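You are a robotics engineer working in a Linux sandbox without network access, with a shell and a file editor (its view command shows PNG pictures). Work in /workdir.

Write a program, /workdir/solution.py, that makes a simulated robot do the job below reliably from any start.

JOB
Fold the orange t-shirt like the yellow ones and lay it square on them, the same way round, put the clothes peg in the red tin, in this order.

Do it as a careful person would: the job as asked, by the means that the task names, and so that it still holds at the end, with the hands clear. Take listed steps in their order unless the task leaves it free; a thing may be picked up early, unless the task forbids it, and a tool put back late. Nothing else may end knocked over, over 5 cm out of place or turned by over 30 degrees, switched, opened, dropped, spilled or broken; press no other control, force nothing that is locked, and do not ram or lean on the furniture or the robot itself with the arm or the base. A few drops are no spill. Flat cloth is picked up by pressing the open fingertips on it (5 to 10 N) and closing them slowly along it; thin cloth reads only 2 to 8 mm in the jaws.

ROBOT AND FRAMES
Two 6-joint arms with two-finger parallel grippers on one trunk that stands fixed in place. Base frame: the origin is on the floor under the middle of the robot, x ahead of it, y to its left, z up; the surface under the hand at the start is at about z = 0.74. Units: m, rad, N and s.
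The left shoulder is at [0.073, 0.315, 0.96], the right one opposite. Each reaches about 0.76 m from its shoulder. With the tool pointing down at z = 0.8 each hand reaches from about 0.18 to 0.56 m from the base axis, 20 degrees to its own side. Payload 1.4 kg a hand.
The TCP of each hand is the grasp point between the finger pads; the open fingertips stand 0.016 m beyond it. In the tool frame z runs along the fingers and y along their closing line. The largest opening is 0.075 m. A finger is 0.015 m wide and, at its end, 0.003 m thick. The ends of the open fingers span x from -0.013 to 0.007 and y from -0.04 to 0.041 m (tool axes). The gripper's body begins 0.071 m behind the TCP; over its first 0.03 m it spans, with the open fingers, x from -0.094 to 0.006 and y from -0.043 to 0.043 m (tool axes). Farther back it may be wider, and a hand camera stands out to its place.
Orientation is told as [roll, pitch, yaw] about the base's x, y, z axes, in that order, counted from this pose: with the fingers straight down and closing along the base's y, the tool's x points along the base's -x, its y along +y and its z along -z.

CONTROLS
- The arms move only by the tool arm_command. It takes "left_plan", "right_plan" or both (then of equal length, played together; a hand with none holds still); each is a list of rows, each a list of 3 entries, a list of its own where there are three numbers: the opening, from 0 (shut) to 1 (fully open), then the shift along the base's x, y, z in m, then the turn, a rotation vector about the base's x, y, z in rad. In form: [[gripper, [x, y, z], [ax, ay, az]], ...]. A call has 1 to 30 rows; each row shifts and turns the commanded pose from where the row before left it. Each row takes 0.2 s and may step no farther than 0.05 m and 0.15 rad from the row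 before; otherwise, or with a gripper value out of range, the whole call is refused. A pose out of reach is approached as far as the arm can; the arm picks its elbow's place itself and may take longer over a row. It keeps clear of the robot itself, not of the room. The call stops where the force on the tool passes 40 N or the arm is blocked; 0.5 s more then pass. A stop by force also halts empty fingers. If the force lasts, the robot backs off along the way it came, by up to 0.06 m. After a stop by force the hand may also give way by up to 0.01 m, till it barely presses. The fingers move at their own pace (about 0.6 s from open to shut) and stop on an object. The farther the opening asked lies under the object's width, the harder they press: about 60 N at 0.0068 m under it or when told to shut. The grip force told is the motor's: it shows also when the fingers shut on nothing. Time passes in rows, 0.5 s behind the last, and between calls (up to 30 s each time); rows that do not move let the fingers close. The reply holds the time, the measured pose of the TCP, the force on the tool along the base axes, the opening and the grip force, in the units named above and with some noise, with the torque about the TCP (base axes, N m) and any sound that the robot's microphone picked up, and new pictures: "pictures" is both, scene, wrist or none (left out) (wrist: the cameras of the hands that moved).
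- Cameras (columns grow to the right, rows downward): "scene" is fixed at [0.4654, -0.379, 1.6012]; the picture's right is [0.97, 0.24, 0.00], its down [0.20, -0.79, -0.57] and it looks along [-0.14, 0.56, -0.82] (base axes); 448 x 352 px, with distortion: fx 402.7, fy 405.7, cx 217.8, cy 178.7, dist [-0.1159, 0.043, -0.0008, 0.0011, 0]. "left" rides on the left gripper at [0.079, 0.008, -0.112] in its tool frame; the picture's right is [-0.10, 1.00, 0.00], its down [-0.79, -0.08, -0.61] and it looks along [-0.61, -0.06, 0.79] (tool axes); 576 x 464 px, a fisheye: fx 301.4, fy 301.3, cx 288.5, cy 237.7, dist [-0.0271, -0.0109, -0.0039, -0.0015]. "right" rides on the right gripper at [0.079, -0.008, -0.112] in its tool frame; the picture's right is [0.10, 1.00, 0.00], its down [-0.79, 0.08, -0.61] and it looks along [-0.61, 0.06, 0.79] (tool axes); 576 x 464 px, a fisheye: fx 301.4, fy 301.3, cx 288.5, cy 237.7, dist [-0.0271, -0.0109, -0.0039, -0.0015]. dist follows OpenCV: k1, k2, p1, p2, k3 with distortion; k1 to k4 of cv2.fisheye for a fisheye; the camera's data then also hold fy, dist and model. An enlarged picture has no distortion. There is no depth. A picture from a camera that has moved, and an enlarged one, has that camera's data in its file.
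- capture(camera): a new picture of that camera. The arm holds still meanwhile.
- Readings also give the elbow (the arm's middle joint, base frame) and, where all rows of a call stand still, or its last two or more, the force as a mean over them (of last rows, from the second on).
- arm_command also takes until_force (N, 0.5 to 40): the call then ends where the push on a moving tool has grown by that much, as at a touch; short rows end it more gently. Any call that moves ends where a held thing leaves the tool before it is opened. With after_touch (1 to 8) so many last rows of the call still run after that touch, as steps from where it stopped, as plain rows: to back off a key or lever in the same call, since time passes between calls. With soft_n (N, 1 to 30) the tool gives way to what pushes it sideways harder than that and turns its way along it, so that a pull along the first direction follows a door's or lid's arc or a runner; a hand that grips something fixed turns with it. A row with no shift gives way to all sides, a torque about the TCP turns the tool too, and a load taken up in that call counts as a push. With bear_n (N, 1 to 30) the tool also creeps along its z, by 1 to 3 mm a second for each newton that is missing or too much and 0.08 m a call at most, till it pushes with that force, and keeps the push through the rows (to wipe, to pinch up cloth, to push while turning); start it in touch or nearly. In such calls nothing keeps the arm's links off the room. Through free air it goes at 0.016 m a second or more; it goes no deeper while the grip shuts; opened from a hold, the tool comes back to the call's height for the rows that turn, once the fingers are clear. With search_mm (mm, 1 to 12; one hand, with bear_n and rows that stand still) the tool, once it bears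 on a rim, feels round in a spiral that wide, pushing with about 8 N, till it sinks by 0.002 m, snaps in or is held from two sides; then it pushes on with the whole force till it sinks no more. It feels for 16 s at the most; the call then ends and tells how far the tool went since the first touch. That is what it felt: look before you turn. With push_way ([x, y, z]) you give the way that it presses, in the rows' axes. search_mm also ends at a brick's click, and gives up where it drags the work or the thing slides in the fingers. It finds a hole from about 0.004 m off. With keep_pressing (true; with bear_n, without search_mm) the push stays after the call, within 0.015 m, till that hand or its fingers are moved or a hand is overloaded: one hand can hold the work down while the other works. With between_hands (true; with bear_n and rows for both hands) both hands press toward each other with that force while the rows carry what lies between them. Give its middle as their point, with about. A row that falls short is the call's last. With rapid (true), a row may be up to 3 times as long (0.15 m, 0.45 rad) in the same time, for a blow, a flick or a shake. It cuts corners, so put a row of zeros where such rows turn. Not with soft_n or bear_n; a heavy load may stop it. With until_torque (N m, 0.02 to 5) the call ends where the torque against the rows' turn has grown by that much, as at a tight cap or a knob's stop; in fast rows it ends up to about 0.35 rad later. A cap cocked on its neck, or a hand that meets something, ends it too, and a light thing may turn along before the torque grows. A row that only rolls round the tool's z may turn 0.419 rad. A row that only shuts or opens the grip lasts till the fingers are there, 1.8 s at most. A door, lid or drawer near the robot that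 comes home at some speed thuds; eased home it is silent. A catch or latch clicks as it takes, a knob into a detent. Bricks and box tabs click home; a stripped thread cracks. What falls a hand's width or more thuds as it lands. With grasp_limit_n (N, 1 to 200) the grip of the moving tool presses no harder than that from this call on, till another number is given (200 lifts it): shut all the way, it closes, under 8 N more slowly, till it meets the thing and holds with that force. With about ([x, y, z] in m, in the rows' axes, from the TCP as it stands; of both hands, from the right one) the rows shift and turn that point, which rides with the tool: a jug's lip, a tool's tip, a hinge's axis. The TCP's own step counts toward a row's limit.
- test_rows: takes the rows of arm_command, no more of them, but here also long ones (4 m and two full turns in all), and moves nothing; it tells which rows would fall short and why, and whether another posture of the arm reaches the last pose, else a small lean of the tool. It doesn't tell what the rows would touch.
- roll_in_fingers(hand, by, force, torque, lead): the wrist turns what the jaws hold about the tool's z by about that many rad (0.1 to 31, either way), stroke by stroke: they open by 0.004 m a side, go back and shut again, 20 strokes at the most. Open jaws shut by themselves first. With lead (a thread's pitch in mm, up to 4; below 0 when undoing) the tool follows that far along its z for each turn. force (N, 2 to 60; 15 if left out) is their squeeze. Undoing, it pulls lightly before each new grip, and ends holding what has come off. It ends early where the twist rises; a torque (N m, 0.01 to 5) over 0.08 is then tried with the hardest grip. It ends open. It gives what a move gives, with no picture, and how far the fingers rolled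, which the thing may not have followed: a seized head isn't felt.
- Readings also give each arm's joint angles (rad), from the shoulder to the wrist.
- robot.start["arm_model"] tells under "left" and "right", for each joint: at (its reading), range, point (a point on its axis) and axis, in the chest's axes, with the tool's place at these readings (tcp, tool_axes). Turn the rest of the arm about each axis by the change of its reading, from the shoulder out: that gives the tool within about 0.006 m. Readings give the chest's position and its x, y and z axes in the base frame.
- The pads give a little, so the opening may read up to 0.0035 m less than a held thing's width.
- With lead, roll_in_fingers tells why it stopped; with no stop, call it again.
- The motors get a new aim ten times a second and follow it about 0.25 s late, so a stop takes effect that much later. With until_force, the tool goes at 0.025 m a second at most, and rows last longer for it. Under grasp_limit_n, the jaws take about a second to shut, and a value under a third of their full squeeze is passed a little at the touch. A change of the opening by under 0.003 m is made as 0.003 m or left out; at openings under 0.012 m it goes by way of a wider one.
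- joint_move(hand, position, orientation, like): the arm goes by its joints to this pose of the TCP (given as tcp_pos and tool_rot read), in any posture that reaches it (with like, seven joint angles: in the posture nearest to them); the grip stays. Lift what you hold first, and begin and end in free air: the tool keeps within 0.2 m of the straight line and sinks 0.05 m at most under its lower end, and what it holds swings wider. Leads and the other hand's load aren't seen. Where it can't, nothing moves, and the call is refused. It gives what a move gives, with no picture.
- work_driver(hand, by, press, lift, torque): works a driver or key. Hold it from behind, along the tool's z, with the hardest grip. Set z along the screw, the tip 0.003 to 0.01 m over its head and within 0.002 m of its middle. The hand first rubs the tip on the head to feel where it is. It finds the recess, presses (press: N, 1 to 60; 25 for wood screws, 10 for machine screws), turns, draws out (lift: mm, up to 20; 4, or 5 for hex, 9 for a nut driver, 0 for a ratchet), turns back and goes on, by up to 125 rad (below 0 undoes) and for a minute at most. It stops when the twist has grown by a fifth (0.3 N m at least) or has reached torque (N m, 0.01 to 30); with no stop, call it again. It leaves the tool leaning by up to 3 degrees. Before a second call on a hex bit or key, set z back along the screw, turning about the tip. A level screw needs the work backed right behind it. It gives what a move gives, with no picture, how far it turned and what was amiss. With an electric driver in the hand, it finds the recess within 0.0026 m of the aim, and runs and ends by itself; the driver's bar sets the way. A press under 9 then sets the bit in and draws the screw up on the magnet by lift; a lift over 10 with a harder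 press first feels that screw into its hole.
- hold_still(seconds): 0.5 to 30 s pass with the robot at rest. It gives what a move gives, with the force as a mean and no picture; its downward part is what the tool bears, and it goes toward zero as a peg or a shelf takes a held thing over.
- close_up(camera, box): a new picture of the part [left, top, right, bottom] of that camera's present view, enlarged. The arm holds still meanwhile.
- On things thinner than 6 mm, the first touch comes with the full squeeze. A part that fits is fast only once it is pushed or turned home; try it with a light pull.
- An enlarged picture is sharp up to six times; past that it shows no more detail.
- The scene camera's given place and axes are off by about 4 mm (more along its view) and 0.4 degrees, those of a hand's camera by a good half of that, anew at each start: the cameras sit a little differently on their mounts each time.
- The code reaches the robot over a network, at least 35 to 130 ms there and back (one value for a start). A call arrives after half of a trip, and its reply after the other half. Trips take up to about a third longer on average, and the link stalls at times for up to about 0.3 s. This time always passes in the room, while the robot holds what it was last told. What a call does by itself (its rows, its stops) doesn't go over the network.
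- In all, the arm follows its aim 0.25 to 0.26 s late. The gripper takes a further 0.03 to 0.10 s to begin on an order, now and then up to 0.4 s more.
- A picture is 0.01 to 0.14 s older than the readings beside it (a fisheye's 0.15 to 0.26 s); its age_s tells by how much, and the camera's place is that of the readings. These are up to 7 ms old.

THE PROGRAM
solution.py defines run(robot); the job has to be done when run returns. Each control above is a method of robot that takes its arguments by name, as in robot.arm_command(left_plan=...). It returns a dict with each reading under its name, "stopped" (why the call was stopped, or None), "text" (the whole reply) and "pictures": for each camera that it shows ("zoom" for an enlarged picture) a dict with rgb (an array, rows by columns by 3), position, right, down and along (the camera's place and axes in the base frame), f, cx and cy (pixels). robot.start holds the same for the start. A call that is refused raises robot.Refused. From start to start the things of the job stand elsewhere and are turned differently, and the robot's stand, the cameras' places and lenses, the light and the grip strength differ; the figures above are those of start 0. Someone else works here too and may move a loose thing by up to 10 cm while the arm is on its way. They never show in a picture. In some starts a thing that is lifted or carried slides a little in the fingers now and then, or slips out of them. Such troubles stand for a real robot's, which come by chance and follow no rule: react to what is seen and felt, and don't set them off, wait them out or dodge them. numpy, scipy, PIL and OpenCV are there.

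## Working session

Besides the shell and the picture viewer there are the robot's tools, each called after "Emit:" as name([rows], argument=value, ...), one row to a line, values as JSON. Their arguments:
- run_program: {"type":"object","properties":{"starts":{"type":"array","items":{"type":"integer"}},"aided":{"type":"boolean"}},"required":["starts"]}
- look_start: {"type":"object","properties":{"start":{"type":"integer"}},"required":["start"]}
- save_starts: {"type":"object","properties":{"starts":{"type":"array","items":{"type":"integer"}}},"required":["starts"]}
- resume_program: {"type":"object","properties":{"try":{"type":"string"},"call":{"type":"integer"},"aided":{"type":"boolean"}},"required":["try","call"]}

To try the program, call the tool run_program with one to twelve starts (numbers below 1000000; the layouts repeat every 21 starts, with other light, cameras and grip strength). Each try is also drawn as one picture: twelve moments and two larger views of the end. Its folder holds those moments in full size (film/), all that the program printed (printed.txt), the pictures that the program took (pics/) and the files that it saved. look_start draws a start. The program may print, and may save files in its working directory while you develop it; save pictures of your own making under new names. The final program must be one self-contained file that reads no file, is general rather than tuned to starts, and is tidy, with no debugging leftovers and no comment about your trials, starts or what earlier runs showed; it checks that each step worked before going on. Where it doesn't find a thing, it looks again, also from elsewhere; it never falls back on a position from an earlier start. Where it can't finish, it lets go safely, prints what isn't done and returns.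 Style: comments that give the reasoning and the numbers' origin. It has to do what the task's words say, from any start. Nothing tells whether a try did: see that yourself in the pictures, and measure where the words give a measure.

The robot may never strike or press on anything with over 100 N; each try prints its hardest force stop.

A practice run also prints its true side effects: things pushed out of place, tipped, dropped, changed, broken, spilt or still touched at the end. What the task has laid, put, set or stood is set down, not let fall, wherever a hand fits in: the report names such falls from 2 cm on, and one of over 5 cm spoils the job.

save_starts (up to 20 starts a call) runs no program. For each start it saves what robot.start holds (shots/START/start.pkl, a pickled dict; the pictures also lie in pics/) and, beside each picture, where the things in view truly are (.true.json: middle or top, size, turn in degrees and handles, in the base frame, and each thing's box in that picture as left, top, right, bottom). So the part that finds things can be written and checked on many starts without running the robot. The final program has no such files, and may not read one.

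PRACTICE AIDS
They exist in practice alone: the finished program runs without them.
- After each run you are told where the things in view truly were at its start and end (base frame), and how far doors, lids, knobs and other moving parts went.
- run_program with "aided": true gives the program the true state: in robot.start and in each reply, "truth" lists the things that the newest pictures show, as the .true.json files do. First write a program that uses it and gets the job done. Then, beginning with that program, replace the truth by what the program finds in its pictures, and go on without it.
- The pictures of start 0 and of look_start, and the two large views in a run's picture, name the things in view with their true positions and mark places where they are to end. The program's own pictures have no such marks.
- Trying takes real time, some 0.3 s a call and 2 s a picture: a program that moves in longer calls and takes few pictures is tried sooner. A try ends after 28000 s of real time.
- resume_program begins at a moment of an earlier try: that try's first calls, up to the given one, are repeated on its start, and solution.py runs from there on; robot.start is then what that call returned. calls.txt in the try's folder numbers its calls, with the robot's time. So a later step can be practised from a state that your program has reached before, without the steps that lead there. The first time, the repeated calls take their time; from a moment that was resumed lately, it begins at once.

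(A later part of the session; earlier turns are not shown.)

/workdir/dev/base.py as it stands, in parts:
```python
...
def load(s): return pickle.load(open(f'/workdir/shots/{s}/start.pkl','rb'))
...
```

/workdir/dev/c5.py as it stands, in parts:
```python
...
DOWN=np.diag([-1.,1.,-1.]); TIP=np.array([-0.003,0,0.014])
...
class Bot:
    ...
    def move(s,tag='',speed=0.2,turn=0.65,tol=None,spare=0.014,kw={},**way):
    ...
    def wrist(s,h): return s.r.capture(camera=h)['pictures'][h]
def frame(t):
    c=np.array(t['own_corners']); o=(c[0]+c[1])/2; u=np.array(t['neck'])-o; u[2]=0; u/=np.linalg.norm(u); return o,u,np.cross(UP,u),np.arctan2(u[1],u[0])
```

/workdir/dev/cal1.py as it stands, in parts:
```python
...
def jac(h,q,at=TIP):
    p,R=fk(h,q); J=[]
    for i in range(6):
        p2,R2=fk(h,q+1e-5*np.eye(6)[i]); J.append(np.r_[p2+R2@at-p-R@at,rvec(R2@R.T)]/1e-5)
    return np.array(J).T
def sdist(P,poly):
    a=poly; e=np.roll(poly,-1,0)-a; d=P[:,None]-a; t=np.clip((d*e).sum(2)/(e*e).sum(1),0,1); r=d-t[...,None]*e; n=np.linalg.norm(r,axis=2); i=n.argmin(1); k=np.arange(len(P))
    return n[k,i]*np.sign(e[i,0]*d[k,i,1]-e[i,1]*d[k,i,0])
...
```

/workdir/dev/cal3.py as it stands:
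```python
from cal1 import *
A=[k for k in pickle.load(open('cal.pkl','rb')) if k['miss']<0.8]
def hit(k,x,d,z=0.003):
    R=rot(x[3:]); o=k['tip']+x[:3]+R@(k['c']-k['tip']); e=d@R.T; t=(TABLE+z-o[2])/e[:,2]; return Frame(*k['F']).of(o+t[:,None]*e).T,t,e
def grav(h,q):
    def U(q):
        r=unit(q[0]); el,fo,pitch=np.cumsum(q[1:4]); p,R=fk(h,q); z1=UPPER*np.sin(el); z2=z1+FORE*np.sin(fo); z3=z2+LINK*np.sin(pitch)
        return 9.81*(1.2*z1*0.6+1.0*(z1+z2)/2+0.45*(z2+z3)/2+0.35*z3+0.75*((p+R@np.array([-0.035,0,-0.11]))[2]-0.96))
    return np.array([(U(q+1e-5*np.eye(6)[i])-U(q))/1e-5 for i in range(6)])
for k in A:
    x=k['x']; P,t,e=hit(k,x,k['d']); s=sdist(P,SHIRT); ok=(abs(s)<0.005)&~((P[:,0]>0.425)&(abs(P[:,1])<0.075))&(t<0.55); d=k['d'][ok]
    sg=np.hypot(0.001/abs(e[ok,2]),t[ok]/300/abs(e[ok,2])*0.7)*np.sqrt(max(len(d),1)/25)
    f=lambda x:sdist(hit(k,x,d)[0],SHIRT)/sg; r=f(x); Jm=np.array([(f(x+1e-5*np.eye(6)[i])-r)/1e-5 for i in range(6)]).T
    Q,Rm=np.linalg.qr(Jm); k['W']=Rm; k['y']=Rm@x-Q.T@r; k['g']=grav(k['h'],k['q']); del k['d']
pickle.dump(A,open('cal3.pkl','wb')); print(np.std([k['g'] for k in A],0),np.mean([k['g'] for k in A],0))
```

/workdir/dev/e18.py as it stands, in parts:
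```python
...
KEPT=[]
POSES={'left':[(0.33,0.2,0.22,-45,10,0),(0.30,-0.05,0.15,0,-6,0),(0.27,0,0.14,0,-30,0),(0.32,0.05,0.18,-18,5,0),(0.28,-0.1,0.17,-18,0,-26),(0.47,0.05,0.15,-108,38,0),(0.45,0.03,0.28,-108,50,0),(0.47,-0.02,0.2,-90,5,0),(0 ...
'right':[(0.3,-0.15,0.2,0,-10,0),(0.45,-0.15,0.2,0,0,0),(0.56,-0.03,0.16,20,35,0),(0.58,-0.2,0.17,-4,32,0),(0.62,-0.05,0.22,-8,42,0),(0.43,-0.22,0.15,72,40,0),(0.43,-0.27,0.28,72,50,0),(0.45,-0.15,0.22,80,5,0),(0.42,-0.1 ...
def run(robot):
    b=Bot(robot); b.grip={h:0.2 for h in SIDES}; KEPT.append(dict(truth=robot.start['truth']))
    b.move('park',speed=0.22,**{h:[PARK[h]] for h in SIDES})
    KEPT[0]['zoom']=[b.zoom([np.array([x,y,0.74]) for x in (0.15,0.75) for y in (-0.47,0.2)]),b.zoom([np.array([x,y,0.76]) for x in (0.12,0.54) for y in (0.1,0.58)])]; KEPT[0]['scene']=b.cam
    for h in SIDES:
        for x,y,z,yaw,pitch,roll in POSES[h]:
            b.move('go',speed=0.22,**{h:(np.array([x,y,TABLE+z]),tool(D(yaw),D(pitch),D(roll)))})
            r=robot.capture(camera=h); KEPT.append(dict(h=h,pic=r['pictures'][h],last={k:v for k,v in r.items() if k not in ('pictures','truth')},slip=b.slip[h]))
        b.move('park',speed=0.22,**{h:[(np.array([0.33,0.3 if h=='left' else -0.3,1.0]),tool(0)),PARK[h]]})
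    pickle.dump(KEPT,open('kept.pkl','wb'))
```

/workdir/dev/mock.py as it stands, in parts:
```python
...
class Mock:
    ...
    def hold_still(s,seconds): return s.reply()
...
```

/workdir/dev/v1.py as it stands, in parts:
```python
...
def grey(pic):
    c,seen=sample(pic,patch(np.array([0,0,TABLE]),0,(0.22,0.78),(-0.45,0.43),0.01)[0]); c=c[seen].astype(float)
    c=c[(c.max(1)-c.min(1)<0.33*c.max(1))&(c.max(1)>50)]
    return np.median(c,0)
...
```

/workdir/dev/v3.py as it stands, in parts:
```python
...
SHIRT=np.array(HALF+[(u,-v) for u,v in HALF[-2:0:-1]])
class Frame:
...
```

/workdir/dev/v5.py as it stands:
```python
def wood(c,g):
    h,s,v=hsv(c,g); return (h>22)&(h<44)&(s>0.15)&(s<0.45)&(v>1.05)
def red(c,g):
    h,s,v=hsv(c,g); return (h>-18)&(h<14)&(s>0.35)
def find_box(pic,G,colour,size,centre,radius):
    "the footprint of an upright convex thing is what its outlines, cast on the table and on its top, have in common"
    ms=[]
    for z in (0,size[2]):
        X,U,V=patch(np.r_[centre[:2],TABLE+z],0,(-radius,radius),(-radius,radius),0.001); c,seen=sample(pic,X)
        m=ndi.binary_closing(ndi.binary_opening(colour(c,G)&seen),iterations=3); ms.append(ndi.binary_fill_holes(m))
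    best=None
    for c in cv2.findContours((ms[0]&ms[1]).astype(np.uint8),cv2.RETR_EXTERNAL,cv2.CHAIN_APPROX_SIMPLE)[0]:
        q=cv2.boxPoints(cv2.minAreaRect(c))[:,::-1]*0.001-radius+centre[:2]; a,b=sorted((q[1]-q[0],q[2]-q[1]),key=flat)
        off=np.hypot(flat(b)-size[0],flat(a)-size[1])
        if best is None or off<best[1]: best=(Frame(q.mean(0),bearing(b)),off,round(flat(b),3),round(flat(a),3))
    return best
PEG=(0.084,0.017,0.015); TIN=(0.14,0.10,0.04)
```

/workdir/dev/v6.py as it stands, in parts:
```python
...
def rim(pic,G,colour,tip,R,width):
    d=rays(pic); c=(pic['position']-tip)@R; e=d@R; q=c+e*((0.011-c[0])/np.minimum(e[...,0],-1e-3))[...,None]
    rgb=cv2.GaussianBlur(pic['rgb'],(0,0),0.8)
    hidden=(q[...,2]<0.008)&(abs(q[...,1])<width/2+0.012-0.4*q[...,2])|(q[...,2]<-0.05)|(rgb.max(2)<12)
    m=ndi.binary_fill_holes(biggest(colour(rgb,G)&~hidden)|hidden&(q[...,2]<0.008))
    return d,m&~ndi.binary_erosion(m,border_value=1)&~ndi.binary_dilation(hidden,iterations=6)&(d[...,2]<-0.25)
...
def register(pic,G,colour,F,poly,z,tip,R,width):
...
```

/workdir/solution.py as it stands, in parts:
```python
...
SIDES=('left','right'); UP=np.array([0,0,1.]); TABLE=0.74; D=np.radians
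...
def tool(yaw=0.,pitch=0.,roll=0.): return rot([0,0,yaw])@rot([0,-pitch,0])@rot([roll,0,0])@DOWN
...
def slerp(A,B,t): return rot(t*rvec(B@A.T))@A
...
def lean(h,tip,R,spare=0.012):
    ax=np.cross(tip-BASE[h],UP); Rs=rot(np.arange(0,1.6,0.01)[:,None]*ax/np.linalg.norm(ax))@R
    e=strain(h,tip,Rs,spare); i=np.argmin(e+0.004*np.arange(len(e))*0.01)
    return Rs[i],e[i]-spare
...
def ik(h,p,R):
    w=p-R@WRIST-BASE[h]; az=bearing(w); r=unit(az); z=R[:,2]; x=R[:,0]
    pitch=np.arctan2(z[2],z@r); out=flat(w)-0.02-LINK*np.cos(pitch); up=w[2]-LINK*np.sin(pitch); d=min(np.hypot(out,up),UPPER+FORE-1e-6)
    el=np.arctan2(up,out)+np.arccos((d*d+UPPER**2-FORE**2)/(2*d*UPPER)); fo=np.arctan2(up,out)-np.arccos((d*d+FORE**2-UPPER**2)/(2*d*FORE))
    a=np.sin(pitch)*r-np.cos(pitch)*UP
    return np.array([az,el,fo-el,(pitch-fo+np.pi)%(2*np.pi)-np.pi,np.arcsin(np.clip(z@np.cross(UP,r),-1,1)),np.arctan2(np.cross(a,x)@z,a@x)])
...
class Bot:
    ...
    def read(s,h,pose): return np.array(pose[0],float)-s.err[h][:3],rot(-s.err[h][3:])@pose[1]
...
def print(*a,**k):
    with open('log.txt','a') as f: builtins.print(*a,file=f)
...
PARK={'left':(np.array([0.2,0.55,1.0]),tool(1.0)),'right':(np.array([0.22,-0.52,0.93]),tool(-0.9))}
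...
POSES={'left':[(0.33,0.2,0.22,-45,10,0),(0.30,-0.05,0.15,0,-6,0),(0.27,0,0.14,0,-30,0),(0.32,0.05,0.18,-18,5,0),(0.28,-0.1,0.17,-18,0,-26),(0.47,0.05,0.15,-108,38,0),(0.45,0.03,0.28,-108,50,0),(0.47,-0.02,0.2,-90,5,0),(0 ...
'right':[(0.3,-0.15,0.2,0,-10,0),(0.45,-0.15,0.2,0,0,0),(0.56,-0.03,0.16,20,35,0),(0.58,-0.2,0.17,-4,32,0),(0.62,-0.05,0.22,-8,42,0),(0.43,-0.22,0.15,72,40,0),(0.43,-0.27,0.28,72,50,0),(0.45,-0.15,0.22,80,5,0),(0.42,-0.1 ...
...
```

```bash
cd /workdir/dev; cat > mk4.py <<'EOF'
PATH={h:[] for h in SIDES}; MARK=[]
_ac=type(Mock(4)).arm_command if False else None
EOF
cat > cal5.py <<'EOF'
from cal1 import *
from scipy.optimize import minimize
g={}; exec(open('../solution.py').read(),g); POSES=g['POSES']; PARK=g['PARK']
A=pickle.load(open('cal3.pkl','rb')); groups={}
for k in A: groups.setdefault((k['s'],k['h']),[]).append(k)
paths={}
for h in SIDES:
    cur=PARK[h]; paths[h]=[]
    for x,y,z,yaw,pitch,roll in POSES[h]:
        P=np.array([x,y,TABLE+z]); R=lean(h,P,tool(D(yaw),D(pitch),D(roll)),0.014)[0]; qs=[]
        for t in np.linspace(0,1,12):
            p=cur[0]+(P-cur[0])*t; r=lean(h,p,slerp(cur[1],R,t),0.014)[0]; qs.append(ik(h,p-r@TIP,r))
        paths[h].append(np.array(qs)); cur=(P,R)
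def states(h,w):
    s=np.zeros(6); out=[]
    for qs in paths[h]:
        for d in np.diff(qs,axis=0): s=np.clip(s+d/w,-1,1)
        out.append(s)
    return out
def mount(k):
    R=k['R']; c=k['c']-k['tip']; M=np.zeros((6,6)); M[:3,:3]=R; M[3:,3:]=R; M[:3,3:]=-np.cross(R.T,c).T; return M
def feats(k):
    g=k['g']; E=np.eye(6); sg=1 if k['h']=='left' else -1; return np.array([E[j]*k['st'][j] for j in range(6)]+[E[j]*g[j] for j in (1,2,3,4)]+[E[j] for j in (1,2,3)]).T
names=['play%d'%j for j in range(1,7)]+['g2','g3','g4','g5','c2','c3','c4']
def solve(p,verbose=False):
    s0,s1,s2=np.exp(p[:6]),np.exp(p[6:12]),np.exp(p[13:19]); H=0; b=0; c=0; ld=0; st=[]
    for key,G in groups.items():
        B=np.vstack([k['W']@np.c_[k['J']*s0,mount(k)*[0.0023,0.0023,0.0023,0.004,0.004,0.004],k['J']*s2*k['st']] for k in G]); C=B@B.T+np.eye(len(B))*np.exp(p[12])
        for i,k in enumerate(G): M=k['W']@k['J']*s1; C[6*i:6*i+6,6*i:6*i+6]+=M@M.T
        X=np.vstack([k['W']@k['J']@feats(k) for k in G]); y=np.concatenate([k['y'] for k in G]); L=np.linalg.cholesky(C); Xw=np.linalg.solve(L,X); yw=np.linalg.solve(L,y)
        H=H+Xw.T@Xw; b=b+Xw.T@yw; c+=yw@yw; ld+=2*np.log(np.diag(L)).sum(); st.append((key,G,B,C,X,y))
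    H=H+np.eye(len(H))/0.03**2; w=np.linalg.solve(H,b)
    if verbose:
        print({n:(round(a,2),round(e,2)) for n,a,e in zip(names,np.degrees(w).tolist(),np.degrees(np.sqrt(np.diag(np.linalg.inv(H)))).tolist())})
        if verbose>1:
          for key,G,B,C,X,y in st:
            al=np.linalg.solve(C,y-X@w); z=B.T@al; print(key,np.degrees(z[:6]*s0).round(1),(z[6:9]*2.3).round(1),np.degrees(z[12:]*s2+w[:6]).round(1))
    return c-b@w+ld
p=np.r_[np.log(D([0.3,0.3,0.2,.6,1.,2.,0.15,0.2,0.1,0.5,0.5,1.])),0.3,np.log(D([0.1,0.1,0.1,0.3,0.3,0.5]))]
for f in (0.3,1,2):
    w=f*D([0.3,0.3,0.3,1,1,1.7]); S={h:states(h,w) for h in SIDES}
    for k in A: k['st']=S[k['h']][k['n']-(18 if k['h']=='right' else 0)]
    r=minimize(solve,p,method='L-BFGS-B',options=dict(maxiter=25)); print(f,r.fun,np.degrees(np.exp(np.r_[r.x[:12],r.x[13:]])).round(2),np.exp(r.x[12])); solve(r.x,2 if f==1 else 1)
EOF
time python3 cal5.py | sed 's/  */ /g'
```

```text
0.3 4175.471311527293 [0.33 0.28 0.04 0.63 1.05 2.07 0.18 0.28 0.05 0.76 0.61 1.23 0. 0.03
 0.01 0.03 0. 0. ] 1.673653369672341
{'play1': (-0.29, 0.04), 'play2': (-0.39, 0.05), 'play3': (0.03, 0.05), 'play4': (-1.02, 0.09), 'play5': (-0.9, 0.07), 'play6': (-1.61, 0.1), 'g2': (-0.07, 0.02), 'g3': (-0.37, 0.17), 'g4': (-0.34, 0.25), 'g5': (-0.6, 0.68), 'c2': (0.03, 0.25), 'c3': (2.25, 0.87), 'c4': (-0.03, 0.26)}
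1 4212.141398800136 [0.37 0.3 0.07 0.62 1.06 2.02 0.12 0.31 0.07 0.78 0.63 1.25 0.01 0.03
 0.02 0.09 0.13 0.04] 1.6625082209442457
{'play1': (-0.28, 0.04), 'play2': (-0.33, 0.05), 'play3': (-0.08, 0.06), 'play4': (-0.98, 0.09), 'play5': (-0.88, 0.08), 'play6': (-1.58, 0.1), 'g2': (-0.05, 0.02), 'g3': (-0.55, 0.18), 'g4': (-0.22, 0.25), 'g5': (-0.68, 0.7), 'c2': (-0.05, 0.26), 'c3': (3.19, 0.89), 'c4': (0.08, 0.26)}
(4, 'left') [-0.6 -0.1 -0. -0.3 2.1 -2. ] [-3.4 1.4 -3.5] [-0.3 -0.3 -0.1 -1. -1. -1.6]
(4, 'right') [ 0.2 0.6 0. 0.4 -0. -0.6] [ 3.7 1.8 -0.1] [-0.3 -0.3 -0.1 -1. -0.9 -1.6]
(7, 'left') [ 0.1 -0.2 -0. -0.8 0.8 0.7] [-1.9 0.8 0.3] [-0.3 -0.3 -0.1 -0.9 -0.8 -1.6]
(7, 'right') [ 0.4 -0.3 0. -0.5 -0.3 -1.7] [-4.6 -2.5 -1.8] [-0.3 -0.3 -0.1 -1. -0.8 -1.6]
(8, 'left') [ 0.5 0. 0. 0.2 -1.4 0.9] [-5.1 1.4 0.9] [-0.3 -0.3 -0.1 -0.9 -0.9 -1.6]
(8, 'right') [ 0.3 -0. 0. 0.1 -1.6 2.7] [-1.7 -1.3 -0.7] [-0.3 -0.3 -0.1 -1. -0.9 -1.6]
(11, 'left') [-0.2 0.3 0. 0.9 0.5 -0.5] [-4.2 2.3 2.6] [-0.3 -0.3 -0.1 -0.9 -0.9 -1.6]
(11, 'right') [ 0.2 0.2 0. 0.9 0.1 -4.7] [ 1.4 0.9 -0.1] [-0.3 -0.3 -0.1 -1. -0.8 -1.6]
(17, 'left') [ 0. -0. -0. 0.4 -0.1 -0.5] [-2.4 -0.3 3.2] [-0.3 -0.3 -0.1 -1. -0.9 -1.6]
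(17, 'right') [-0.1 -0.1 0. -0.1 0.2 3. ] [-2.6 -3.1 0.8] [-0.3 -0.3 -0.1 -1. -0.9 -1.6]
(19, 'left') [ 0.2 0. -0. -0.2 -0. -1.3] [ 1.3 1. -2.2] [-0.3 -0.3 -0.1 -1. -1. -1.6]
(19, 'right') [ 0.3 -0.3 0. -1. -1.7 -0.7] [-4.7 -3. 4. ] [-0.3 -0.3 -0.1 -1. -0.8 -1.6]
2 4230.832929645031 [0.34 0.29 0.06 0.6 1.05 2.12 0.12 0.31 0.07 0.83 0.63 1.23 0.01 0.02
 0.02 0.02 0.17 0.03] 1.6778100320257625
{'play1': (-0.27, 0.04), 'play2': (-0.34, 0.05), 'play3': (-0.16, 0.06), 'play4': (-0.93, 0.09), 'play5': (-0.86, 0.09), 'play6': (-1.59, 0.1), 'g2': (-0.05, 0.02), 'g3': (-0.7, 0.18), 'g4': (0.0, 0.27), 'g5': (-0.77, 0.7), 'c2': (-0.01, 0.26), 'c3': (3.87, 0.91), 'c4': (0.21, 0.26)}
real	0m20.967s
user	0m28.082s
sys	0m0.044s
```

```bash
cd /workdir/runs/022_start4; ls; sed -n 5,8p calls.txt | cut -c1-300; cat pics/$(ls pics | grep left.json | sed -n 3p) | tr -d ' \n' | cut -c1-600
```

```text
calls.txt
film
film.png
kept.pkl
log.txt
pics
printed.txt
solution.py
5 7.0 s capture
6 9.2 s arm_command
7 9.3 s capture
8 10.6 s arm_command
{"position":[0.2319,-0.0396,1.024],"right":[0.1113,0.9936,-0.02],"down":[0.8472,-0.0843,0.5246],"along":[0.5195,-0.0753,-0.8511],"f":301.4,"cx":288.5,"cy":237.7,"fy":301.3,"dist":[-0.0271,-0.0109,-0.0039,-0.0015],"model":"fisheye","age_s":0.21}
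```

```bash
cd /workdir/dev; python3 - <<'EOF'
s=open('e18.py').read()
a=s.index("            b.move('go'"); z=s.index("        b.move('park',speed=0.22,**{h:[(np.array")
s=s[:a]+"""            R=tool(D(yaw),D(pitch),D(roll)); b.move('go',speed=0.22,**{h:(np.array([x,y,TABLE+z+0.02]),R)})
            def keep(kind): KEPT.append(dict(h=h,kind=kind,pic=b.wrist(h),last={k:v for k,v in b.last.items() if k not in ('pictures','truth')},slip=b.slip[h]))
            keep('A'); b.last=robot.hold_still(seconds=1); keep('B')
            b.move('down',speed=0.1,**{h:(np.array([x,y,TABLE+z-0.02]),R)}); b.last=robot.hold_still(seconds=1); keep('C')
"""+s[z:]
s=s.replace("(0.45,0.33,0.26,-90,45,0),","")
open('e19.py','w').write(s)
EOF
./mk.sh c5.py dbg.py v1.py v3.py v6.py v5.py s6a.py e19.py;  python3 mock.py 4 mk0.py | grep -v " go \|park\|down" | cut -c1-150 | head -20
```

```text
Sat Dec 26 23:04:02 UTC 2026
== start 4
time 116 calls 222 pics 95
```

Emit:
run_program(starts=[4,7,8,11], aided=true)

```text
start 4: the program ran to its end; ended at 225 s after 222 calls; force stops 0; side effects: none; picture: runs/023_start4/film.png
truly, at the start (base frame, m): orange t-shirt middle [0.492, -0.098, 0.742], its own corners (two of the hem, then the upper outer ends) [[0.234, 0.025, 0.742], [0.294, -0.303, 0.742], [0.65, -0.326, 0.743], [0.56, 0.171, 0.743]], the middle of its top edge [0.692, -0.062, 0.742], 100% lying open; clothes peg middle [0.515, 0.396, 0.747], turned -73.0 degrees; peg tin top [0.668, 0.339, 0.744], turned -112.0 degrees; folded yellow t-shirt middle [0.336, 0.309, 0.771], turned -88.0 degrees; folded yellow t-shirt middle [0.347, 0.302, 0.75], turned -90.0 degrees
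truly, at the end (base frame, m): orange t-shirt middle [0.492, -0.098, 0.742], its own corners (two of the hem, then the upper outer ends) [[0.234, 0.025, 0.742], [0.294, -0.303, 0.742], [0.65, -0.326, 0.743], [0.56, 0.171, 0.743]], the middle of its top edge [0.692, -0.062, 0.742], 100% lying open; clothes peg middle [0.515, 0.396, 0.747], turned -73.0 degrees; peg tin top [0.668, 0.339, 0.744], turned -112.0 degrees; gable with a hole middle [0.295, -0.535, 0.777], turned 0.0 degrees; porch post middle [0.29, -0.475, 0.764], turned -90.0 degrees; long plain log middle [0.295, -0.595, 0.75], turned 0.0 degrees; porch post middle [0.37, -0.475, 0.764], turned -90.0 degrees; long green log middle [0.295, -0.645, 0.75], turned 0.0 degrees; long plain log middle [0.295, -0.695, 0.75], turned 0.0 degrees; long plain log middle [0.295, -0.745, 0.75], turned 0.0 degrees; plain gable middle [0.475, -0.535, 0.777], turned 0.0 degrees; chimney middle [0.47, -0.475, 0.759], turned -90.0 degrees; long green log middle [0.475, -0.595, 0.75], turned 0.0 degrees; folded yellow t-shirt middle [0.336, 0.309, 0.771], turned -88.0 degrees; long plain log middle [0.475, -0.695, 0.75], turned 0.0 degrees; folded yellow t-shirt middle [0.347, 0.302, 0.75], turned -90.0 degrees

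start 7: the program ran to its end; ended at 239 s after 222 calls; force stops 0; side effects: none; picture: runs/023_start7/film.png
truly, at the start (base frame, m): orange t-shirt middle [0.46, -0.157, 0.742], its own corners (two of the hem, then the upper outer ends) [[0.235, 0.017, 0.742], [0.223, -0.315, 0.742], [0.566, -0.413, 0.743], [0.583, 0.091, 0.742]], the middle of its top edge [0.663, -0.164, 0.742], 100% lying open; clothes peg middle [0.524, 0.334, 0.747], turned -87.0 degrees; peg tin top [0.736, 0.279, 0.744], turned -86.0 degrees; folded yellow t-shirt middle [0.356, 0.293, 0.771], turned -84.0 degrees; folded yellow t-shirt middle [0.369, 0.291, 0.75], turned -86.0 degrees
truly, at the end (base frame, m): orange t-shirt middle [0.46, -0.157, 0.742], its own corners (two of the hem, then the upper outer ends) [[0.235, 0.017, 0.742], [0.223, -0.315, 0.742], [0.566, -0.413, 0.743], [0.583, 0.091, 0.742]], the middle of its top edge [0.663, -0.164, 0.742], 100% lying open; clothes peg middle [0.524, 0.334, 0.747], turned -87.0 degrees; peg tin top [0.736, 0.279, 0.744], turned -86.0 degrees; porch post middle [0.29, -0.525, 0.764], turned -90.0 degrees; gable with a hole middle [0.295, -0.585, 0.777], turned 0.0 degrees; porch post middle [0.37, -0.525, 0.764], turned -90.0 degrees; long plain log middle [0.295, -0.645, 0.75], turned 0.0 degrees; long green log middle [0.295, -0.695, 0.75], turned 0.0 degrees; chimney middle [0.47, -0.525, 0.759], turned -90.0 degrees; long plain log middle [0.295, -0.745, 0.75], turned 0.0 degrees; plain gable middle [0.475, -0.585, 0.777], turned 0.0 degrees; long green log middle [0.475, -0.645, 0.75], turned 0.0 degrees; long plain log middle [0.295, -0.795, 0.75], turned 0.0 degrees; long plain log middle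 [0.475, -0.695, 0.75], turned 0.0 degrees; folded yellow t-shirt middle [0.356, 0.293, 0.771], turned -84.0 degrees; long plain log middle [0.475, -0.745, 0.75], turned 0.0 degrees

start 8: the program ran to its end; ended at 229 s after 222 calls; force stops 0; side effects: none; picture: runs/023_start8/film.png
truly, at the start (base frame, m): orange t-shirt middle [0.458, -0.14, 0.742], its own corners (two of the hem, then the upper outer ends) [[0.218, 0.014, 0.742], [0.236, -0.318, 0.742], [0.586, -0.386, 0.743], [0.559, 0.118, 0.743]], the middle of its top edge [0.661, -0.129, 0.742], 100% lying open; clothes peg middle [0.554, 0.269, 0.747], turned -76.0 degrees; peg tin top [0.667, 0.286, 0.744], turned -72.0 degrees; folded yellow t-shirt middle [0.347, 0.293, 0.771], turned -92.0 degrees; folded yellow t-shirt middle [0.357, 0.283, 0.75], turned -94.0 degrees
truly, at the end (base frame, m): orange t-shirt middle [0.458, -0.14, 0.742], its own corners (two of the hem, then the upper outer ends) [[0.218, 0.014, 0.742], [0.236, -0.318, 0.742], [0.586, -0.386, 0.743], [0.559, 0.118, 0.743]], the middle of its top edge [0.661, -0.129, 0.742], 100% lying open; clothes peg middle [0.554, 0.269, 0.747], turned -76.0 degrees; peg tin top [0.667, 0.286, 0.744], turned -72.0 degrees; porch post middle [0.29, -0.525, 0.764], turned -90.0 degrees; gable with a hole middle [0.295, -0.585, 0.777], turned 0.0 degrees; porch post middle [0.37, -0.525, 0.764], turned -90.0 degrees; long plain log middle [0.295, -0.645, 0.75], turned 0.0 degrees; long green log middle [0.295, -0.695, 0.75], turned 0.0 degrees; long plain log middle [0.295, -0.745, 0.75], turned 0.0 degrees; chimney middle [0.47, -0.525, 0.759], turned -90.0 degrees; plain gable middle [0.475, -0.585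, 0.777], turned 0.0 degrees; long green log middle [0.475, -0.645, 0.75], turned 0.0 degrees; long plain log middle [0.295, -0.795, 0.75], turned 0.0 degrees; long plain log middle [0.475, -0.695, 0.75], turned 0.0 degrees; folded yellow t-shirt middle [0.347, 0.293, 0.771], turned -92.0 degrees; long plain log middle [0.475, -0.745, 0.75], turned 0.0 degrees

start 11: the program ran to its end; ended at 231 s after 222 calls; force stops 0; side effects: none; picture: runs/023_start11/film.png
truly, at the start (base frame, m): orange t-shirt middle [0.503, -0.158, 0.742], its own corners (two of the hem, then the upper outer ends) [[0.224, -0.1, 0.742], [0.358, -0.404, 0.742], [0.709, -0.343, 0.743], [0.506, 0.119, 0.743]], the middle of its top edge [0.688, -0.077, 0.742], 100% lying open; clothes peg middle [0.539, 0.258, 0.747], turned -83.0 degrees; peg tin top [0.679, 0.31, 0.744], turned -94.0 degrees; folded yellow t-shirt middle [0.314, 0.307, 0.771], turned -93.0 degrees; folded yellow t-shirt middle [0.324, 0.296, 0.75], turned -95.0 degrees; red tin middle [0.679, 0.31, 0.76], turned -94.0 degrees
truly, at the end (base frame, m): orange t-shirt middle [0.503, -0.158, 0.742], its own corners (two of the hem, then the upper outer ends) [[0.224, -0.1, 0.742], [0.358, -0.404, 0.742], [0.709, -0.343, 0.743], [0.506, 0.119, 0.743]], the middle of its top edge [0.688, -0.077, 0.742], 100% lying open; clothes peg middle [0.539, 0.258, 0.747], turned -83.0 degrees; peg tin top [0.679, 0.31, 0.744], turned -94.0 degrees; porch post middle [0.29, -0.525, 0.764], turned -90.0 degrees; gable with a hole middle [0.295, -0.585, 0.777], turned 0.0 degrees; porch post middle [0.37, -0.525, 0.764], turned -90.0 degrees; long plain log middle [0.295, -0.645, 0.75], turned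 0.0 degrees; long green log middle [0.295, -0.695, 0.75], turned 0.0 degrees; long plain log middle [0.295, -0.745, 0.75], turned 0.0 degrees; chimney middle [0.47, -0.525, 0.759], turned -90.0 degrees; plain gable middle [0.475, -0.585, 0.777], turned 0.0 degrees; long plain log middle [0.295, -0.795, 0.75], turned 0.0 degrees; long green log middle [0.475, -0.645, 0.75], turned 0.0 degrees; long plain log middle [0.475, -0.695, 0.75], turned 0.0 degrees; folded yellow t-shirt middle [0.314, 0.307, 0.771], turned -93.0 degrees; folded yellow t-shirt middle [0.324, 0.296, 0.75], turned -95.0 degrees
```

```bash
cd /workdir/dev; cat > cal6.py <<'EOF'
from cal1 import *
exec(open('cal3.py').read().split('for k in A:')[0].split('\n',2)[2])
out=[]
for s in (4,7,8,11):
    K=pickle.load(open(f'/workdir/runs/023_start{s}/kept.pkl','rb')); o,u,v,a=frame([t for t in K[0]['truth'] if t['name'].startswith('orange')][0]); F=Frame(o,a)
    for n,k in enumerate(K[1:]):
        h=k['h']; p=k['pic']; L=k['last']; S=load(s); R0=Rot.from_euler('xyz',S[h+'_tool_rot']).as_matrix()@DOWN; ax=lambda p:np.array([p['right'],p['down'],p['along']]).T; p0=S['pictures'][h]; R=ax(p)@ax(p0).T@R0; P=p['position']-R@R0.T@(p0['position']-np.array(S[h+'_tcp_pos'])); tip=P+R@TIP
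        G=grey(p); d,m=rim(p,G,pale_orange,tip,R,0.015); x,miss,N=register(p,G,pale_orange,F,SHIRT,0.002,tip,R,0.015); q=ik(h,P,R)
        k=dict(s=s,n=n//3,kind=k['kind'],h=h,d=d[m],c=p['position'],tip=tip,R=R,q=q,J=jac(h,q),x=x,miss=miss,F=(o,a),slip=k['slip'],tau=jac(h,q,0*TIP).T@np.r_[L[h+'_wrist_force'],L[h+'_ft_torque']],g=grav(h,q))
        if miss>0.8: continue
        P,t,e=hit(k,x,k['d']); sd=sdist(P,SHIRT); ok=(abs(sd)<0.005)&~((P[:,0]>0.425)&(abs(P[:,1])<0.075))&(t<0.55); d=k['d'][ok]
        if len(d)<50: continue
        sg=np.hypot(0.001/abs(e[ok,2]),t[ok]/300/abs(e[ok,2])*0.7)*np.sqrt(max(len(d),1)/25)
        f=lambda x:sdist(hit(k,x,d)[0],SHIRT)/sg; r=f(x); Jm=np.array([(f(x+1e-5*np.eye(6)[i])-r)/1e-5 for i in range(6)]).T
        Q,Rm=np.linalg.qr(Jm); k['W']=Rm; k['y']=Rm@x-Q.T@r; out.append(k)
pickle.dump(out,open('cal6.pkl','wb'))
EOF
python3 cal6.py; cat > cal7.py <<'EOF'
from cal1 import *
from scipy.optimize import minimize
AL=pickle.load(open('cal6.pkl','rb')); src=open('cal5.py').read(); exec(src[src.index('def mount'):src.index('p=np.r_[np.log')])
E=np.eye(6); p=np.r_[np.log(D([0.3,0.3,0.2,.6,1.,2.,0.15,0.2,0.1,0.5,0.5,1.])),0.3,np.log(D([0.02]*6))]
for kinds,ft in (('A','slip'),('B','slip'),('C','slip'),('B','tau'),('C','tau')):
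    groups={}
    for k in AL:
        k['st']=k['slip'] if ft=='slip' else k['tau']/[0.5,2.4,1.4,0.25,0.23,0.23]
        if k['kind'] in kinds: groups.setdefault((k['s'],k['h']),[]).append(k)
    r=minimize(solve,p,method='L-BFGS-B',options=dict(maxiter=20)); print(kinds,ft,sum(map(len,groups.values())),round(r.fun),np.degrees(np.exp(r.x[:12])).round(2),np.exp(r.x[12]).round(1)); solve(r.x,1)
EOF
time python3 cal7.py | sed 's/  */ /g'
```

```text
A slip 116 2783 [0.36 0.26 0. 0.8 1.14 2.26 0.05 0.35 0.17 0.78 0.7 1.24] 1.8
{'play1': (-0.24, 0.05), 'play2': (-0.28, 0.06), 'play3': (0.07, 0.08), 'play4': (-0.77, 0.11), 'play5': (-0.86, 0.11), 'play6': (-1.45, 0.13), 'g2': (-0.04, 0.03), 'g3': (-0.82, 0.23), 'g4': (-0.02, 0.34), 'g5': (-1.31, 0.86), 'c2': (-0.23, 0.36), 'c3': (4.79, 1.19), 'c4': (0.18, 0.39)}
B slip 115 1977 [0.45 0.74 0.92 1.22 1.24 2.17 0. 0. 0.02 0.18 0.3 0. ] 1.9
{'play1': (-0.16, 0.02), 'play2': (-0.08, 0.04), 'play3': (0.01, 0.02), 'play4': (-0.12, 0.03), 'play5': (-0.14, 0.06), 'play6': (-0.04, 0.03), 'g2': (-0.01, 0.01), 'g3': (-0.41, 0.13), 'g4': (0.05, 0.16), 'g5': (-0.1, 0.48), 'c2': (-0.69, 0.33), 'c3': (3.36, 0.77), 'c4': (-0.66, 0.45)}
C slip 115 1995 [0.38 0.67 0.81 1.3 1.25 2.35 0. 0. 0.14 0. 0.34 0. ] 2.0
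{'play1': (-0.2, 0.03), 'play2': (-0.11, 0.06), 'play3': (-0.01, 0.03), 'play4': (-0.16, 0.04), 'play5': (-0.05, 0.05), 'play6': (-0.06, 0.04), 'g2': (-0.02, 0.01), 'g3': (-0.23, 0.11), 'g4': (-0.12, 0.14), 'g5': (-0.63, 0.37), 'c2': (-0.51, 0.3), 'c3': (2.14, 0.62), 'c4': (-0.32, 0.46)}
B tau 115 2008 [0.42 0.57 0.73 1.16 1.33 2.31 0. 0.09 0.01 0.2 0.38 0. ] 1.8
{'play1': (-0.05, 0.03), 'play2': (-0.01, 0.15), 'play3': (-0.14, 0.08), 'play4': (0.02, 0.02), 'play5': (0.37, 0.08), 'play6': (0.0, 0.05), 'g2': (-0.03, 0.01), 'g3': (-0.48, 0.14), 'g4': (0.09, 0.16), 'g5': (-0.12, 0.42), 'c2': (-0.44, 0.29), 'c3': (3.5, 0.78), 'c4': (-0.45, 0.43)}
C tau 115 2044 [0.42 0.67 0.9 1.29 1.29 2.36 0.01 0.03 0.15 0.05 0.4 0.01] 2.0
{'play1': (0.0, 0.04), 'play2': (0.57, 0.2), 'play3': (-0.46, 0.13), 'play4': (0.03, 0.02), 'play5': (0.09, 0.08), 'play6': (0.02, 0.08), 'g2': (-0.03, 0.01), 'g3': (-0.33, 0.12), 'g4': (0.0, 0.14), 'g5': (-0.77, 0.42), 'c2': (-0.19, 0.29), 'c3': (2.55, 0.66), 'c4': (-0.41, 0.46)}
real	0m21.834s
user	0m30.275s
sys	0m0.083s
```

```bash
cd /workdir/dev; cat > cal8.py <<'EOF'
from cal1 import *
AL=[k for k in pickle.load(open('cal6.pkl','rb')) if k['kind']=='C']; src=open('cal5.py').read(); exec(src[src.index('def mount'):src.index('def feats')])
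S0=np.r_[D([0.45,0.7,0.8,1.3,1.3,2.3]),[0.002]*3,[0.004]*3]; PR=np.r_[S0,S0,0.01,0.01,0.03]; S1=D([0.1,0.1,0.1,0.2,0.3,0.1])
def block(k):
    o=k['F'][0]; A=np.zeros((6,27)); i=12*(k['h']=='right'); A[:,i:i+6]=k['J']; A[:,i+6:i+12]=mount(k); A[0,24]=A[1,25]=A[5,26]=-1; A[:3,26]=-np.cross(UP,k['tip']-o)
    M=k['W']@k['J']*S1; L=np.linalg.cholesky(1.9*np.eye(6)+M@M.T); return np.linalg.solve(L,k['W']@A),np.linalg.solve(L,k['y']-k['W']@k['J']@(-D([0.18,0.1,0,0.14,0.1,0.05])*k['slip']))
KEY=[('left',0.25,-0.05,0,0,-20,0),('left',0.47,0.0,0,-108,38,0),('left',0.42,0.37,0.22,-90,50,0),('left',0.24,0.37,0.08,-85,15,0),('left',0.69,0.3,0.01,85,20,-35),('right',0.59,-0.03,0,20,35,0),('right',0.6,-0.22,0.17,-4,32,0),('right',0.44,-0.1,0,72,40,0),('right',0.42,0.25,0.22,90,58,0),('right',0.25,0.25,0.08,86,52,0)]
JK=[]
for h,x,y,z,a,p,r in KEY:
    P=np.array([x,y,TABLE+z]); R=lean(h,P,tool(D(a),D(p),D(r)))[0]; A=np.zeros((3,27)); i=12*(h=='right'); A[:,i:i+6]=jac(h,ik(h,P-R@TIP,R))[:3]; JK.append(A)
JK=np.array(JK)
B={(k['s'],k['n']):block(k) for k in AL}
def post(s,ns,truth=False):
    H=np.diag(1/PR**2); b=np.zeros(27)
    if truth: H[24:,24:]*=1e4
    for n in ns:
        if (s,n) in B: A,y=B[s,n]; H+=A.T@A; b+=A.T@y
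    C=np.linalg.inv(H); return C@b,C
score=lambda ns:np.mean([np.einsum('kij,jl,kil->',JK,post(s,ns)[1],JK) for s in (4,7,8,11)])/30
ch=[]; print('prior',np.sqrt(score([]))*1e3)
for it in range(12):
    ch.append(min(set(range(31))-set(ch),key=lambda n:score(ch+[n]))); e=np.array([JK@(post(s,ch)[0]-post(s,range(31),True)[0]) for s in (4,7,8,11)])
    print(ch[-1],round(np.sqrt(score(ch))*1e3,2),'actual rms',(np.sqrt((e**2).mean((0,1)))*1e3).round(1),'max',round(abs(e).max()*1e3,1))
for s in (4,7,8,11):
    x=post(s,range(31),True)[0]; y=post(s,range(31))[0]; print(s,np.degrees(x[:6]).round(1),(x[6:9]*1e3).round(1),np.degrees(x[12:18]).round(1),(x[18:21]*1e3).round(1),'shirt',(y[24:26]*1e3).round(1),np.degrees(y[26]).round(2)); print((JK@x*1e3).round().astype(int).tolist())
EOF
python3 cal8.py | sed 's/  */ /g'
```

```text
prior 6.94674651280181
26 5.21 actual rms [3.8 3.5 3.4] max 10.8
7 2.86 actual rms [4. 3.8 2.6] max 9.7
19 2.62 actual rms [3.3 3.4 2.2] max 8.6
5 2.38 actual rms [3.2 3.4 2.4] max 8.4
9 2.22 actual rms [3.5 2.9 1.7] max 8.9
22 2.07 actual rms [3.6 3.1 1.7] max 9.2
14 1.98 actual rms [3.1 3.1 1.6] max 8.7
25 1.91 actual rms [3. 3.1 1.7] max 7.9
29 1.85 actual rms [3.1 3.2 1.7] max 8.4
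8 1.79 actual rms [3.3 3.2 1.4] max 8.7
21 1.74 actual rms [3.2 3.4 1.2] max 8.1
18 1.71 actual rms [3.2 3.3 1.2] max 8.2
4 [-0.5 -1. 1.6 -1.1 2.3 -2. ] [-1.8 0.4 -3.1] [-0. 0.4 -0.6 1.5 0. -1.3] [ 1.7 1.9 -3.2] shirt [0.6 4. ] 0.93
[[3, 1, -4], [0, 2, -5], [8, 7, -5], [-1, 7, 2], [2, 2, -3], [4, 1, 3], [4, -1, 2], [4, 0, 2], [3, 2, 4], [2, 2, 4]]
7 [ 0.4 -1.4 1.3 -1.6 0.9 0.9] [-2.9 -0.3 -0.3] [-0.1 -1.7 2.1 -2. -0.3 -2.5] [-0.8 -0.5 -1.8] shirt [-10. 1.2] -0.2
[[2, 7, -5], [0, 7, -8], [4, 7, -6], [-2, 3, 0], [-4, 7, -11], [0, -5, -8], [-1, -4, -6], [4, -2, -6], [4, -2, -10], [5, 0, -9]]
8 [ 0.8 -1.1 0.9 0.1 -1.5 1.1] [-5.4 0.7 -0.3] [ 0.3 -0.6 0.6 -0.2 -1.9 2.5] [ 0.4 0.2 -1.1] shirt [-4.4 0.9] -0.23
[[3, -1, -3], [4, 1, -3], [0, 3, 2], [5, 0, 0], [1, 4, -6], [1, -1, -2], [2, -1, -2], [2, -2, -4], [2, 1, -4], [2, 1, -3]]
11 [ 0. -0.5 0.6 1. 0.4 -0.2] [-3.8 2.1 1.4] [ 0.1 -0.2 0.1 1.2 0.2 -5. ] [ 2. 0.9 -1.5] shirt [2.5 0.8] 0.23
[[5, -3, -4], [6, -1, -2], [3, 4, 2], [6, 4, 0], [5, 2, 1], [5, 1, 1], [5, -1, 1], [7, 2, 1], [4, 4, 2], [3, 4, 3]]
```

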